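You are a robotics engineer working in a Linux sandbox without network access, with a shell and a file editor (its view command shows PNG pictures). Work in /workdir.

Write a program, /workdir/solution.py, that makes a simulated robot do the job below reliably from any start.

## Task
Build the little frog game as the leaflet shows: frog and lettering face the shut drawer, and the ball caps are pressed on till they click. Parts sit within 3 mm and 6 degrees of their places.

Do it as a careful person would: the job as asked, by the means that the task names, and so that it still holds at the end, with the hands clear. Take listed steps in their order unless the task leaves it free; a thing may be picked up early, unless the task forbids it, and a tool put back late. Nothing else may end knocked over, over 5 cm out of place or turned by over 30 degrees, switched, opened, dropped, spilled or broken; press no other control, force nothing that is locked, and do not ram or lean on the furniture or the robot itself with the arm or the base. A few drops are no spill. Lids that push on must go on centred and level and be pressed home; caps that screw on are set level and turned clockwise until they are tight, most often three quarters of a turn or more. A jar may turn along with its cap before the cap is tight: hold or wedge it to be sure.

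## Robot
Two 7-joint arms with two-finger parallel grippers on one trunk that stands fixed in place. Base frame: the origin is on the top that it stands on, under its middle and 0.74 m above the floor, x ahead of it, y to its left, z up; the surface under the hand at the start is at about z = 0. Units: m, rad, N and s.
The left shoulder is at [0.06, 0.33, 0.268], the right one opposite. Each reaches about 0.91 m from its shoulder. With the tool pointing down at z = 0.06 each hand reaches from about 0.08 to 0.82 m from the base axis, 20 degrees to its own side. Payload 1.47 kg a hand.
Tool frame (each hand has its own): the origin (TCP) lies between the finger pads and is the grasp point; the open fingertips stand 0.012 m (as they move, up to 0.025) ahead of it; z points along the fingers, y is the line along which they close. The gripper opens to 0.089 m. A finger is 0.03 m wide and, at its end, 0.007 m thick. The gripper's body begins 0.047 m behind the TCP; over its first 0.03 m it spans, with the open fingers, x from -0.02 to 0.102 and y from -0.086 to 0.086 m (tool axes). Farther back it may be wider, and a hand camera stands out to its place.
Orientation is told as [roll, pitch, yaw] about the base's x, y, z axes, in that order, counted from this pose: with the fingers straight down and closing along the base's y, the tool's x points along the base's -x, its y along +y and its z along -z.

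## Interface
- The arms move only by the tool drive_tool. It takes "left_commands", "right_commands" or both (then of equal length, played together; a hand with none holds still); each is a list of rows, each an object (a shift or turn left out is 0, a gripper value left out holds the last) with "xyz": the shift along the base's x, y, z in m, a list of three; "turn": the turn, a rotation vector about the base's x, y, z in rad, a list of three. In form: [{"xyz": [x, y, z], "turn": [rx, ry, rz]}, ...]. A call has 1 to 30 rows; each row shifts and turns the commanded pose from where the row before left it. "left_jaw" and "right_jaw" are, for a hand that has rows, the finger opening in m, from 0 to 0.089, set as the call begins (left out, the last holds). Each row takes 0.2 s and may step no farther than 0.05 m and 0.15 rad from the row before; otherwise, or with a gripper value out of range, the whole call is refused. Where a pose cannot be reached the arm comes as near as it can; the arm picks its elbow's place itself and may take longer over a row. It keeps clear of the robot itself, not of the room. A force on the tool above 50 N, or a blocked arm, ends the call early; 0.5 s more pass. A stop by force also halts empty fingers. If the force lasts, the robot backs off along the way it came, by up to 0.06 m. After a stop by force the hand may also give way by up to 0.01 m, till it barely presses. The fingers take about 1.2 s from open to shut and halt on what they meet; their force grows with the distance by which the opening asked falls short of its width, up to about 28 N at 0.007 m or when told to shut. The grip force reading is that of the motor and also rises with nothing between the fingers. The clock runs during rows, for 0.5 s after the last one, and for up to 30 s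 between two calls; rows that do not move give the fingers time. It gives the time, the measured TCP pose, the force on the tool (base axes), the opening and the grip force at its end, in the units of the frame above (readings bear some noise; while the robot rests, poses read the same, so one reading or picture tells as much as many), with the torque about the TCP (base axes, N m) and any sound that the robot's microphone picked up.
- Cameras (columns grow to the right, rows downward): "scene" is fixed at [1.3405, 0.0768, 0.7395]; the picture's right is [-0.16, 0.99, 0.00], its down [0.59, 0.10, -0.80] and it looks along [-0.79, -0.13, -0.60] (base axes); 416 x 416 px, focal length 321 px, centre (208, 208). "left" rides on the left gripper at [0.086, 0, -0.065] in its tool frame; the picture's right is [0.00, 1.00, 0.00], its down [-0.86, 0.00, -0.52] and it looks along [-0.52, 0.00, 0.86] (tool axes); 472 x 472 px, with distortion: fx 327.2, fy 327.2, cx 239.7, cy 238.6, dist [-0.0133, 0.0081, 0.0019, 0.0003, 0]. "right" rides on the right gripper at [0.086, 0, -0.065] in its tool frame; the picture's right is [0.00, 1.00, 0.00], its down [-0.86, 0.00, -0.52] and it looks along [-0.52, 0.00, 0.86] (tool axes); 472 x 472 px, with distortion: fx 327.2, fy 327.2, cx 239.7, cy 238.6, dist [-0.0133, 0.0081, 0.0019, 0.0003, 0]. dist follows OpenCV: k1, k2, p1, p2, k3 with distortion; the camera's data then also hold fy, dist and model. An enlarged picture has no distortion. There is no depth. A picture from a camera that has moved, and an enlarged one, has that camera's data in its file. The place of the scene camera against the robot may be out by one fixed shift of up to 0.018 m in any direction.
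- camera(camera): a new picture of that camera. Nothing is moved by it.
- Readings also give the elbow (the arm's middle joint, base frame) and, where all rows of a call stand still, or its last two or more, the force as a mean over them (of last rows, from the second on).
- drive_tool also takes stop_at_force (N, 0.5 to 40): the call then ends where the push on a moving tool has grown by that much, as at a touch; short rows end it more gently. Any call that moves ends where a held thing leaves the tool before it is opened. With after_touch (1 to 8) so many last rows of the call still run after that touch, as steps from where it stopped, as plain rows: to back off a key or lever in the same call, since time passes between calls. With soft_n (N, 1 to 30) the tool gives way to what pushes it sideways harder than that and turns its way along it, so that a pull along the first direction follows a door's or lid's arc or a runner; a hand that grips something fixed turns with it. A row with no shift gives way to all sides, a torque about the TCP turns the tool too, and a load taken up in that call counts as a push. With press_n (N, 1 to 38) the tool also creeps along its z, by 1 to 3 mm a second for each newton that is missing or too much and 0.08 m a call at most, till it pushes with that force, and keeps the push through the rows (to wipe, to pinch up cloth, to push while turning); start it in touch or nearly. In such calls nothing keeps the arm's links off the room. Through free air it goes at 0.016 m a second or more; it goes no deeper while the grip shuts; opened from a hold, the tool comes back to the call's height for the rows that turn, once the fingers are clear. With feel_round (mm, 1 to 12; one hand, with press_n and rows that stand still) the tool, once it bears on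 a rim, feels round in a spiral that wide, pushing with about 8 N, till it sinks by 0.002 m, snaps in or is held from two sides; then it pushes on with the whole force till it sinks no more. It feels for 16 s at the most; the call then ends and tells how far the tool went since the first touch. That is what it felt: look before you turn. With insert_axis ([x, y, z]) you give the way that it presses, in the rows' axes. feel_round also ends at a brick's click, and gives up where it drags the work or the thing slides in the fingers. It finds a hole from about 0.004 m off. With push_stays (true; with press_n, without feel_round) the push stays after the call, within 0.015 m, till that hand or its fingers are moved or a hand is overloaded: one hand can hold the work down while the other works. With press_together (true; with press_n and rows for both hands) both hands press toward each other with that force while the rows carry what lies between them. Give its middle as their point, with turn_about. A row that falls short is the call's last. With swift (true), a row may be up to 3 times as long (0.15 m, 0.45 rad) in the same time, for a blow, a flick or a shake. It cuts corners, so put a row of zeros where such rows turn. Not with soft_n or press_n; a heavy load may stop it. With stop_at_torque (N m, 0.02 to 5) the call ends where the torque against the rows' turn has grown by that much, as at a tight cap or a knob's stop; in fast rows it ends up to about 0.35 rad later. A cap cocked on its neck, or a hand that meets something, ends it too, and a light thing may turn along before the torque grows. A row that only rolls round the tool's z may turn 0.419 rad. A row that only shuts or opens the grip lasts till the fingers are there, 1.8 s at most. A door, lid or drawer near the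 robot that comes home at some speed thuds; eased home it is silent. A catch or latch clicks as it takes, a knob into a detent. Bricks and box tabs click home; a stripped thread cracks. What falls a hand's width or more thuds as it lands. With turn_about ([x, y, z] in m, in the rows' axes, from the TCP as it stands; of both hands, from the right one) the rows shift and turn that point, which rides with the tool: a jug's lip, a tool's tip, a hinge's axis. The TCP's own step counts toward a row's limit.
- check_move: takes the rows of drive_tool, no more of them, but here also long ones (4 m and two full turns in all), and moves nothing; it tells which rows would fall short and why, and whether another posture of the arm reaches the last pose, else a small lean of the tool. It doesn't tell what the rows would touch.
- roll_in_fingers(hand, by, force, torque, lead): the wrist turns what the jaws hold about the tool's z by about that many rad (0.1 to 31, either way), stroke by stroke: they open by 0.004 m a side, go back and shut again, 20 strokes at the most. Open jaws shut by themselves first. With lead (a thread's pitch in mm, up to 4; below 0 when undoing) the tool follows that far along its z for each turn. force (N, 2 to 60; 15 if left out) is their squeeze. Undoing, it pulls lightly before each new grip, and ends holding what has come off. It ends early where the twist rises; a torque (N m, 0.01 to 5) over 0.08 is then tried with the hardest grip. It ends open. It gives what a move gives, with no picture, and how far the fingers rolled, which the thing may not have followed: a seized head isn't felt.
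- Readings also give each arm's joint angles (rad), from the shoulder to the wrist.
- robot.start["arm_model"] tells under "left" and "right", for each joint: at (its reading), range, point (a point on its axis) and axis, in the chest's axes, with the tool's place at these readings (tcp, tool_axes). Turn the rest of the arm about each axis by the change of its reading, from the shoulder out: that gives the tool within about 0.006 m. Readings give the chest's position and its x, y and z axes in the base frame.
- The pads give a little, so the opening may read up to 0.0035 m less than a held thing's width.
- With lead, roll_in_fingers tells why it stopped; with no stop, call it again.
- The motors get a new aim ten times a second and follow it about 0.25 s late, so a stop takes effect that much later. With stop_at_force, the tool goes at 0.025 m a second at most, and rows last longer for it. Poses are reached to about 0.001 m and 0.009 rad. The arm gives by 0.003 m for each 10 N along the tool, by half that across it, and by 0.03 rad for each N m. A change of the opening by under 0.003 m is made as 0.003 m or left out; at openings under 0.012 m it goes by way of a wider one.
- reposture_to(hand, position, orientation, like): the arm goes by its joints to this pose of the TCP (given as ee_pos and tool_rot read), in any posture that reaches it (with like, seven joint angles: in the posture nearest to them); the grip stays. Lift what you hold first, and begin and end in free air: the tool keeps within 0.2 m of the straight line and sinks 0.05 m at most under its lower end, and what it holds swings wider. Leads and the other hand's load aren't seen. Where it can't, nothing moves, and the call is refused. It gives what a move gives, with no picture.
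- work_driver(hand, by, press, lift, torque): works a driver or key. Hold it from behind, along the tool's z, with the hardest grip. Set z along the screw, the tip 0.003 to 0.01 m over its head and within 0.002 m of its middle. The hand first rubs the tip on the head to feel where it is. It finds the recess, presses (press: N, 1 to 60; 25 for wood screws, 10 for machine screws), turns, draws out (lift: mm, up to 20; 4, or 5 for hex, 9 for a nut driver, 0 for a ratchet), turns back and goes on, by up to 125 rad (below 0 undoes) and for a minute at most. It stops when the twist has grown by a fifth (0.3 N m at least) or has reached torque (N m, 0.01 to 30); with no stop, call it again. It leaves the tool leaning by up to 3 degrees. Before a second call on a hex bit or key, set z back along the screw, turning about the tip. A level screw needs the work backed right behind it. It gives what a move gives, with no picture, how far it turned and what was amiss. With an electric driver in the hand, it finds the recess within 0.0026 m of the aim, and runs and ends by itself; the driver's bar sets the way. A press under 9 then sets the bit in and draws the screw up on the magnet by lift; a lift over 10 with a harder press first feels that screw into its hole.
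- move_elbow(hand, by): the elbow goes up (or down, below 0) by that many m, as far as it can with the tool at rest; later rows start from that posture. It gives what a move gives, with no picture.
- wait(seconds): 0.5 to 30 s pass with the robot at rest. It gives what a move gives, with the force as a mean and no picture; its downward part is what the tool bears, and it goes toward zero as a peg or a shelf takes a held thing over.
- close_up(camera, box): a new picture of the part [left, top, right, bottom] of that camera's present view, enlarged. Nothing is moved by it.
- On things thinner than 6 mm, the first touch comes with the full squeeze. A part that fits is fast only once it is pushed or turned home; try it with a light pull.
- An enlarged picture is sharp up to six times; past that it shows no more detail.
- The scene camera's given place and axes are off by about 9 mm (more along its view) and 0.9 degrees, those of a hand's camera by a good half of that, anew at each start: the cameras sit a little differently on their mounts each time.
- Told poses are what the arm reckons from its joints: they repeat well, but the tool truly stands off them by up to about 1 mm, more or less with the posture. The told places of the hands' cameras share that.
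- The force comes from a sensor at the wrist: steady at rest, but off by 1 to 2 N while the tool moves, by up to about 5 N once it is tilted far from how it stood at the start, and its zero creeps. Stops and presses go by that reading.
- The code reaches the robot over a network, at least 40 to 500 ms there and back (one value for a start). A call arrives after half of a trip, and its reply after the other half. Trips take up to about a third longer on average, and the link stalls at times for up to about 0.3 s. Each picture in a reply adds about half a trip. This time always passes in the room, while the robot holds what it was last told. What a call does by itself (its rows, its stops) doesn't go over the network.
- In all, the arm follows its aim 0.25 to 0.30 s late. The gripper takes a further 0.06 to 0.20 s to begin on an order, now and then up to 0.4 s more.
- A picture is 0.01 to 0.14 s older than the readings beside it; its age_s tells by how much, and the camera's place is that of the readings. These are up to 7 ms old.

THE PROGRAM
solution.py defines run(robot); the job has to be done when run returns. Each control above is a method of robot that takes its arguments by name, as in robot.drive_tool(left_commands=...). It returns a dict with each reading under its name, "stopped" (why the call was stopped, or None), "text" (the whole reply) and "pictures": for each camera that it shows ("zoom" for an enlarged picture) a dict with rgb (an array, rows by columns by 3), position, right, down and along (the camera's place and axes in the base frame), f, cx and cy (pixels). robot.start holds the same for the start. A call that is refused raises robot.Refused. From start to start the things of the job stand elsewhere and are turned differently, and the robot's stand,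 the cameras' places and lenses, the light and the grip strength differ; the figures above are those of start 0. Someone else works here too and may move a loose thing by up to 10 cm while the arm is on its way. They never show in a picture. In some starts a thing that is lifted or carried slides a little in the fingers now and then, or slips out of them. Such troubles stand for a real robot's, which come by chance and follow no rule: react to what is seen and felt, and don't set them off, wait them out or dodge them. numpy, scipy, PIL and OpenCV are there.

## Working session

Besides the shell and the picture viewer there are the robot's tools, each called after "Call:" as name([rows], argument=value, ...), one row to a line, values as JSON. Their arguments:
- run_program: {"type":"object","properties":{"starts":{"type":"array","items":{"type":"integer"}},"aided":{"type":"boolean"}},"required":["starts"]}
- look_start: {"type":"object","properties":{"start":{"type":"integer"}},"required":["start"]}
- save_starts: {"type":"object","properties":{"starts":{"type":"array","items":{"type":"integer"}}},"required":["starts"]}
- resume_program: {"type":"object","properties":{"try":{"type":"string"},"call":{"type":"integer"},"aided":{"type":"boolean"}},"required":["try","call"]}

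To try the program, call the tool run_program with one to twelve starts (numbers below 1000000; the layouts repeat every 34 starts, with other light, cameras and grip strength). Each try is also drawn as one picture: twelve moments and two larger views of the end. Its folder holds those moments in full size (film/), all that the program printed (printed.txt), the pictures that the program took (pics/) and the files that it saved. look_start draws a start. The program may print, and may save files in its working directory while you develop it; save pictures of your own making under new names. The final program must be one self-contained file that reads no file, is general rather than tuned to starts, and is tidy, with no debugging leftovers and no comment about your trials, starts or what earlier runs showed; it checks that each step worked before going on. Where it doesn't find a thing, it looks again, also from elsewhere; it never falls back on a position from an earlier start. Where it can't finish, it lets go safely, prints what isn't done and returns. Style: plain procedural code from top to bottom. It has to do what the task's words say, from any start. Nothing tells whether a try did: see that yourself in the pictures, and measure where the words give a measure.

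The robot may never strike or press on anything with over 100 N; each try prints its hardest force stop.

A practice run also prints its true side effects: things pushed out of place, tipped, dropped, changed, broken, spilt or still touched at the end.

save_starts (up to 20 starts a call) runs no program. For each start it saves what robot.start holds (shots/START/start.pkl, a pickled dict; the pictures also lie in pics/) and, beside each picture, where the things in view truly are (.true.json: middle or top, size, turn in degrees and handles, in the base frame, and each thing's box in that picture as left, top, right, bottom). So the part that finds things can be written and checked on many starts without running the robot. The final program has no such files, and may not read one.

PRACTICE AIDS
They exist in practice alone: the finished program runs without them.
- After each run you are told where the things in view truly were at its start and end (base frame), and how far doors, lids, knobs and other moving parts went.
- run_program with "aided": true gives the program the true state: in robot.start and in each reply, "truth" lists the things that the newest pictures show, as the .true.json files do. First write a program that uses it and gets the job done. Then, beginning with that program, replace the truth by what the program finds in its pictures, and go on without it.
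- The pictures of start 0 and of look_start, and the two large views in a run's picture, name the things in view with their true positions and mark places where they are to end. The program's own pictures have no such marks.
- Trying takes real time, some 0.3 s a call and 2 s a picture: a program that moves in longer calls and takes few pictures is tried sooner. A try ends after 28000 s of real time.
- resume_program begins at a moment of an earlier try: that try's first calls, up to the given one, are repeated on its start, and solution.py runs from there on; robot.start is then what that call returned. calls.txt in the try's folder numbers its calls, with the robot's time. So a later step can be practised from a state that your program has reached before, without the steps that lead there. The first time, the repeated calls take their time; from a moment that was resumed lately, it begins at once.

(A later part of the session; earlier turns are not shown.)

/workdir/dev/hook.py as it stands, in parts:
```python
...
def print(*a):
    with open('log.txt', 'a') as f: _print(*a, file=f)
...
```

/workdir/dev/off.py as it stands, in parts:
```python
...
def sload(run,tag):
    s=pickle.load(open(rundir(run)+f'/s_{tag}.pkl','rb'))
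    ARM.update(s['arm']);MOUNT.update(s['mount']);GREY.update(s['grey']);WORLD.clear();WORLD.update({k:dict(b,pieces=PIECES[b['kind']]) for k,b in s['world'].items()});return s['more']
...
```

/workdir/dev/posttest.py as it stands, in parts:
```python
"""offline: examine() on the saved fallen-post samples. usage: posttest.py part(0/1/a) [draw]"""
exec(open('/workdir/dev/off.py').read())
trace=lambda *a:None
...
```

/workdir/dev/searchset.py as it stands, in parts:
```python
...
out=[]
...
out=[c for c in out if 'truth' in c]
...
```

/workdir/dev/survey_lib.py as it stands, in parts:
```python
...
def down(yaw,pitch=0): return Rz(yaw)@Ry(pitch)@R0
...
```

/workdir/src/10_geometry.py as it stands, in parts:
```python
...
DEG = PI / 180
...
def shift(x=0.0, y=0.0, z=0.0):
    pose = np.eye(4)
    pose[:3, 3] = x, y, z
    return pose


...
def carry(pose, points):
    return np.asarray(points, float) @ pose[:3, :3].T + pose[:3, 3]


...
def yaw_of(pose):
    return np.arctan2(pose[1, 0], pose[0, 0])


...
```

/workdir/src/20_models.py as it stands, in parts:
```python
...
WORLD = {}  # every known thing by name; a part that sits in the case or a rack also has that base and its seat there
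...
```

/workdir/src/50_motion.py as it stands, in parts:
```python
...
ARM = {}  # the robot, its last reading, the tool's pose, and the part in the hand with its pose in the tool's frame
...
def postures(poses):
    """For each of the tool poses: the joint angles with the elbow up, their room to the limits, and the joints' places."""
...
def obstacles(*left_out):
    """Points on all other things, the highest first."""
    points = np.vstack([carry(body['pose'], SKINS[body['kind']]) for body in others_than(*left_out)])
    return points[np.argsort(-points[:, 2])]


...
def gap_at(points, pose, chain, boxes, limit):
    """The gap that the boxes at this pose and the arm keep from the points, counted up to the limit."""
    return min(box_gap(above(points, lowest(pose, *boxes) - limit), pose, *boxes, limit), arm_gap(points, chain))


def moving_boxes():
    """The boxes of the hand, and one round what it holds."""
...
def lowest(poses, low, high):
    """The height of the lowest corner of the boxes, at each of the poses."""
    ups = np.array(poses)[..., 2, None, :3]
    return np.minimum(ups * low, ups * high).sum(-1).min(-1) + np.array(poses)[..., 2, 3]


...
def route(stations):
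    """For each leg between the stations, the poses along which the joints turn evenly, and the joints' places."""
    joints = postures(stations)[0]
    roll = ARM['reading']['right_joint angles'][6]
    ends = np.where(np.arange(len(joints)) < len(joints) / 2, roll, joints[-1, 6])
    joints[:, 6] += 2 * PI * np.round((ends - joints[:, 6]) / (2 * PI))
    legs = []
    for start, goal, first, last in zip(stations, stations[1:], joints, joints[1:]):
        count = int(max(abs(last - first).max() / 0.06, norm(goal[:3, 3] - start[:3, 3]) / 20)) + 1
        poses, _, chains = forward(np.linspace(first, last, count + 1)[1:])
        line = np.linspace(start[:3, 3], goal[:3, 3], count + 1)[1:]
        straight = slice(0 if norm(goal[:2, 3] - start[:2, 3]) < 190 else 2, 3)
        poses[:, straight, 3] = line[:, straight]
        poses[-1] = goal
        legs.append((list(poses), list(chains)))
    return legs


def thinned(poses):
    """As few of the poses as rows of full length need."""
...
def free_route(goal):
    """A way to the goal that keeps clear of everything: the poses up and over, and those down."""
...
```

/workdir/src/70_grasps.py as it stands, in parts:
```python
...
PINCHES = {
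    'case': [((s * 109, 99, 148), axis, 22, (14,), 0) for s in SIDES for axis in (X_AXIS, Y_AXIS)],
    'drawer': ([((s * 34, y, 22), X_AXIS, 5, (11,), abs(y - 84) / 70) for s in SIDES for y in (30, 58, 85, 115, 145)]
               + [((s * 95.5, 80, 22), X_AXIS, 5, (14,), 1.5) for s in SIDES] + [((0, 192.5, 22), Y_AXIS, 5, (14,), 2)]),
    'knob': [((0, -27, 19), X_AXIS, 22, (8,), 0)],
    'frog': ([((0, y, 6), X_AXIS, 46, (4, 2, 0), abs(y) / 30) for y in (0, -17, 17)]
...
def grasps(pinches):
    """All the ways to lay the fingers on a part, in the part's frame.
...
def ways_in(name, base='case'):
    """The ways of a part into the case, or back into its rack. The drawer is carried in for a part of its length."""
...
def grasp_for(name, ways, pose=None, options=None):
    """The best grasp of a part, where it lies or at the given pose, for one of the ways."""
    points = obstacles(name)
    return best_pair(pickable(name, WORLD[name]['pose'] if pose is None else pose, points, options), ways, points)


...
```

```bash
cd /workdir; cat > dev/falls.py <<'E'
import glob,re,numpy as np
for d in sorted(glob.glob('/workdir/runs/0[345]*_start*')):
    r=int(d.split('/')[-1][:3])
    if r in (38,39,40,41,42,48,49) or r<34: continue
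    try: L=open(d+'/log.txt').read().split('\n')
    except: continue
    for i,l in enumerate(L):
        m=re.search(r"#(\d+) \d+s drive (\d+) .*?\[ *([-\d.]+) +([-\d.]+) +([-\d.]+) *\] F.*row (\d+).*left the tool",l)
        if not m: continue
        name=next((x.split('AGAIN ')[1] for x in L[i:i+8] if 'AGAIN' in x),'?')
        f=next((x for x in L[i:] if 'AGAIN found' in x or 'not found again' in x),'')
        mv=re.search(r'moved \[ *([-\d.]+) +([-\d.]+)',f)
        print(d.split('/')[-1],name.ljust(9),'row %s/%s'%(m[6],m[2]),'at',m[3],m[4],'z',m[5],'moved', round(np.hypot(float(mv[1]),float(mv[2]))) if mv else 'LOST')
E
python dev/falls.py
```

```text
034_start13 cap 2     row 3/22 at 458.5 -0.5 z 249.2 moved 68
034_start14 cap 1     row 11/30 at 638.6 -342.1 z 91.8 moved 48
034_start16 ?         row 27/27 at 404. 21.9 z 163.1 moved LOST
034_start19 cap 2     row 15/15 at 690.6 -129.9 z 84.9 moved 53
034_start20 case      row 8/10 at 411.1 -19.4 z 160. moved 55
036_start58 drawer    row 1/1 at 625.7 -277. z 61.2 moved 2
036_start59 cap 2     row 7/30 at 484.1 -369.6 z 218.3 moved 47
036_start61 bridge 1  row 5/12 at 358.8 160. z 161.4 moved 108
036_start61 post 1    row 9/20 at 443. 65.3 z 146.6 moved LOST
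036_start62 side 2    row 10/14 at 349.9 71.8 z 279.5 moved 102
045_start427 frog      row 23/30 at 589.8 -506.1 z 82.3 moved 9
045_start427 bridge 1  row 1/1 at 283.2 176.5 z 95.8 moved 1
045_start432 cap 1     row 21/30 at 445.4 -356.9 z 79.1 moved 129
045_start434 post 2    row 9/10 at 421.1 -4.3 z 176.7 moved 85
045_start434 post 2    row 30/30 at 579.3 -261.4 z 104.9 moved 68
045_start434 cap 2     row 1/1 at 524.5 -338.6 z 53.3 moved 5
046_start439 ?         row 1/1 at 486. -395.2 z 55. moved 171
046_start439 cap 2     row 3/30 at 590.1 -198.3 z 138.5 moved 171
046_start440 back      row 1/1 at 133.1 80.3 z 161. moved 2
046_start440 back      row 2/2 at 160.8 53.1 z 170.4 moved 13
046_start444 wheel     row 9/30 at 584.8 -30. z 144.3 moved LOST
046_start445 cap 1     row 21/30 at 520.2 -156.9 z 175.8 moved 124
047_start449 frog      row 18/26 at 551.9 -182.4 z 144.9 moved 50
047_start449 bridge 2  row 8/21 at 330.3 192.1 z 160.7 moved 42
047_start450 drawer    row 6/17 at 607.7 -247.4 z 251.2 moved 53
047_start450 post 2    row 7/8 at 382.2 -8.4 z 186.1 moved 92
047_start452 drawer    row 1/1 at 729.3 -320.3 z 60.8 moved 3
047_start455 frog      row 5/12 at 548.4 -365.8 z 84.7 moved 122
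047_start455 frog      row 7/10 at 550.8 -200.2 z 164. moved 77
050_start501 drawer    row 1/1 at 641.3 -305.9 z 61.5 moved 3
050_start501 drawer    row 1/2 at 641.2 -305.9 z 61.4 moved 3
050_start502 cap 2     row 20/23 at 581.4 -317.1 z 92. moved 29
050_start503 post 2    row 4/18 at 384.2 157.3 z 163.4 moved 229
050_start503 post 2    row 1/30 at 399.5 -270.8 z 57.5 moved 17
051_start503 post 2    row 5/14 at 402.8 142.3 z 169.5 moved 32
052_start515 post 2    row 10/10 at 425.5 -11.8 z 168.8 moved 81
052_start517 post 1    row 5/10 at 418.2 100.1 z 186.6 moved 27
052_start518 drawer    row 1/1 at 604.5 -288.4 z 61.1 moved 1
052_start519 wheel     row 4/4 at 510.1 -471.2 z 84.3 moved 58
052_start519 drawer    row 1/2 at 741.5 -324.6 z 60.6 moved 2
052_start519 cap 1     row 12/30 at 360.9 -261.4 z 133.9 moved 66
052_start523 bridge 2  row 15/17 at 474.8 -38.8 z 280.2 moved LOST
```

```bash
cd /workdir; export OMP_NUM_THREADS=1 OPENBLAS_NUM_THREADS=1; cat > dev/carries.py <<'E'
"""offline: height of small parts over the table along their carry. usage: carries.py part(0/1) [names]"""
exec(open('/workdir/dev/off.py').read())
trace=lambda *a:None
runs=[f.split('/')[3] for f in sorted(glob.glob('/workdir/runs/05[02]_start*'))]
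names=[a.replace('_',' ') for a in sys.argv[2:]] or ['bridge 1','bridge 2','post 1','post 2'];tot=[]
for k,r in enumerate(runs):
    if k%2!=int(sys.argv[1]): continue
    run='%d.%s'%(int(r[:3]),r.split('start')[1]);out=[]
    for name in names:
        try: sload(run,name.replace(' ',''))
        except FileNotFoundError: continue
        ARM['used']=[];g=grasp_for(name,ways_in(name),options=[x for x in grasps(PINCHES[WORLD[name]['kind']]) if x['cost']<0.5])
        if not g: continue
        ARM.update(tool=shift(z=25)@WORLD[name]['pose']@g['tool'],held=name,hold=g['hold'],width=g['width']);WORLD[name]['base']=None
        ARM['reading']={'right_joint angles':postures([ARM['tool']])[0][0]}
        t=time.time();over,down=free_route(g['way'][0]@inv(g['hold']));t=time.time()-t
        P=np.array(thinned(over)+thinned(down)[-1:]);h=lowest(P,*moving_boxes());pts=obstacles();ch=postures(over)[2]
        gap=min([gap_at(pts,p,c,moving_boxes(),40) for p,c in zip(over,ch) if min(norm((p-e)[:2,3]) for e in (ARM['tool'],down[-1]))>30] or [40])
        out.append('%3.0f/%3.0f n%2d g%2.0f %.1fs'%(h.mean(),h.max(),len(P),gap,t));tot.append((h.mean(),(h>160).mean(),len(P)))
    print(run,'yaw %4.0f'%(yaw_of(WORLD['case']['pose'])/DEG),' | '.join(out),flush=True)
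print('mean height, share high, rows',np.mean(tot,0))
E
(timeout 560 python dev/carries.py 0 > /tmp/l0.txt 2>&1 &); timeout 560 python dev/carries.py 1 > /tmp/l1.txt 2>&1; sleep 15; cat /tmp/l0.txt /tmp/l1.txt
```

```text
50.500 yaw  123 128/155 n22 g32 0.7s |  90/139 n13 g38 1.0s | 111/135 n11 g38 0.7s | 111/135 n 9 g40 0.6s
50.502 yaw  140 115/155 n18 g32 1.0s | 107/139 n14 g39 0.9s |  84/119 n45 g28 1.5s | 104/135 n10 g39 0.7s
50.504 yaw   72 167/215 n34 g37 0.9s | 128/195 n35 g30 1.0s | 170/216 n60 g32 1.3s | 149/215 n24 g31 1.2s
50.506 yaw  155 111/155 n60 g28 1.6s | 118/215 n67 g31 1.6s |  97/119 n10 g33 0.7s | 104/135 n10 g39 0.7s
50.508 yaw  -61  99/139 n25 g37 0.9s | 107/175 n71 g27 1.9s |  93/119 n 8 g28 0.7s | 111/155 n13 g34 0.7s
50.510 yaw   38 111/155 n46 g29 1.4s | 138/215 n44 g38 1.3s | 166/215 n23 g31 0.8s | 146/215 n17 g31 1.1s
52.512 yaw   50 159/215 n17 g35 0.7s | 144/215 n17 g38 0.7s | 159/195 n22 g28 0.7s | 151/195 n20 g31 0.7s
52.514 yaw   74 156/215 n36 g31 1.0s | 105/195 n48 g29 2.3s | 126/155 n16 g31 0.7s | 108/135 n17 g31 0.7s
52.516 yaw  136 123/155 n68 g31 1.5s | 108/139 n23 g39 0.9s | 101/119 n 9 g27 0.7s | 111/135 n 9 g40 0.6s
52.518 yaw  135 130/155 n22 g31 0.8s |  94/139 n36 g29 1.9s | 101/119 n 9 g31 0.7s | 112/135 n 9 g40 0.6s
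52.520 yaw  162 104/155 n16 g36 0.8s | 105/139 n60 g38 1.5s |  76/119 n38 g37 1.3s |  75/119 n38 g32 1.4s
52.522 yaw  -43  99/139 n22 g30 0.8s | 152/215 n17 g36 0.8s | 109/135 n 8 g35 0.6s | 119/155 n12 g31 0.6s
mean height, share high, rows [118.6    0.13  26.62]
50.501 yaw  140 120/155 n66 g27 1.6s | 100/139 n36 g28 1.8s | 101/119 n 9 g32 0.6s | 110/135 n 9 g40 0.7s
50.503 yaw   42 109/155 n13 g37 0.7s | 132/215 n44 g28 1.2s | 122/155 n13 g30 1.1s | 133/175 n15 g29 1.0s
50.505 yaw   71 162/215 n17 g33 0.7s | 109/155 n35 g30 1.0s | 142/195 n26 g31 1.2s | 120/175 n24 g31 1.3s
50.507 yaw  149 115/155 n15 g27 0.9s | 109/139 n13 g39 0.9s |  90/119 n 9 g32 0.7s |  94/135 n43 g32 1.5s
50.509 yaw  146 113/155 n16 g28 0.9s | 102/139 n67 g31 1.9s |  90/119 n 9 g35 0.7s | 104/135 n10 g39 0.7s
50.511 yaw   51 136/215 n48 g31 2.3s | 142/215 n16 g38 0.8s | 167/215 n22 g31 0.7s | 162/215 n21 g31 0.7s
52.513 yaw   54 107/155 n48 g30 2.5s | 146/215 n16 g38 0.7s | 122/155 n16 g28 1.2s | 145/195 n15 g30 1.1s
52.515 yaw  142 119/155 n15 g32 0.9s | 109/139 n13 g39 0.9s |  97/119 n10 g33 0.7s | 104/135 n10 g40 0.7s
52.517 yaw  135 124/155 n67 g31 1.5s |  98/139 n36 g37 1.9s | 110/135 n11 g37 0.7s | 104/135 n10 g39 0.7s
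52.519 yaw   26 104/139 n11 g29 0.7s | 141/215 n15 g39 0.7s | 126/155 n25 g31 0.9s | 116/155 n23 g31 0.8s
52.521 yaw  102 119/155 n25 g31 0.9s |  93/139 n28 g37 1.0s | 101/135 n12 g30 0.7s |  85/135 n27 g28 1.5s
52.523 yaw   37 105/155 n45 g30 1.4s | 138/215 n18 g37 0.7s
mean height, share high, rows [117.31   0.11  23.74]
```

```bash
cd /workdir && ls && wc -l src/*.py && grep -n "260 <" src/*.py
```

```text
backup
dev
pics
runs
shots
solution.py
src
start0
   117 src/10_geometry.py
   178 src/20_models.py
   217 src/30_vision.py
   207 src/40_search.py
   313 src/50_motion.py
   240 src/60_survey.py
   292 src/70_grasps.py
   127 src/75_lane.py
   413 src/80_handling.py
   235 src/90_steps.py
  2339 total
src/90_steps.py:142:        inside = abs(seat[0, 3]) < 6 and -260 < seat[1, 3] < -100 and abs(yaw_of(seat)) < 0.1
```

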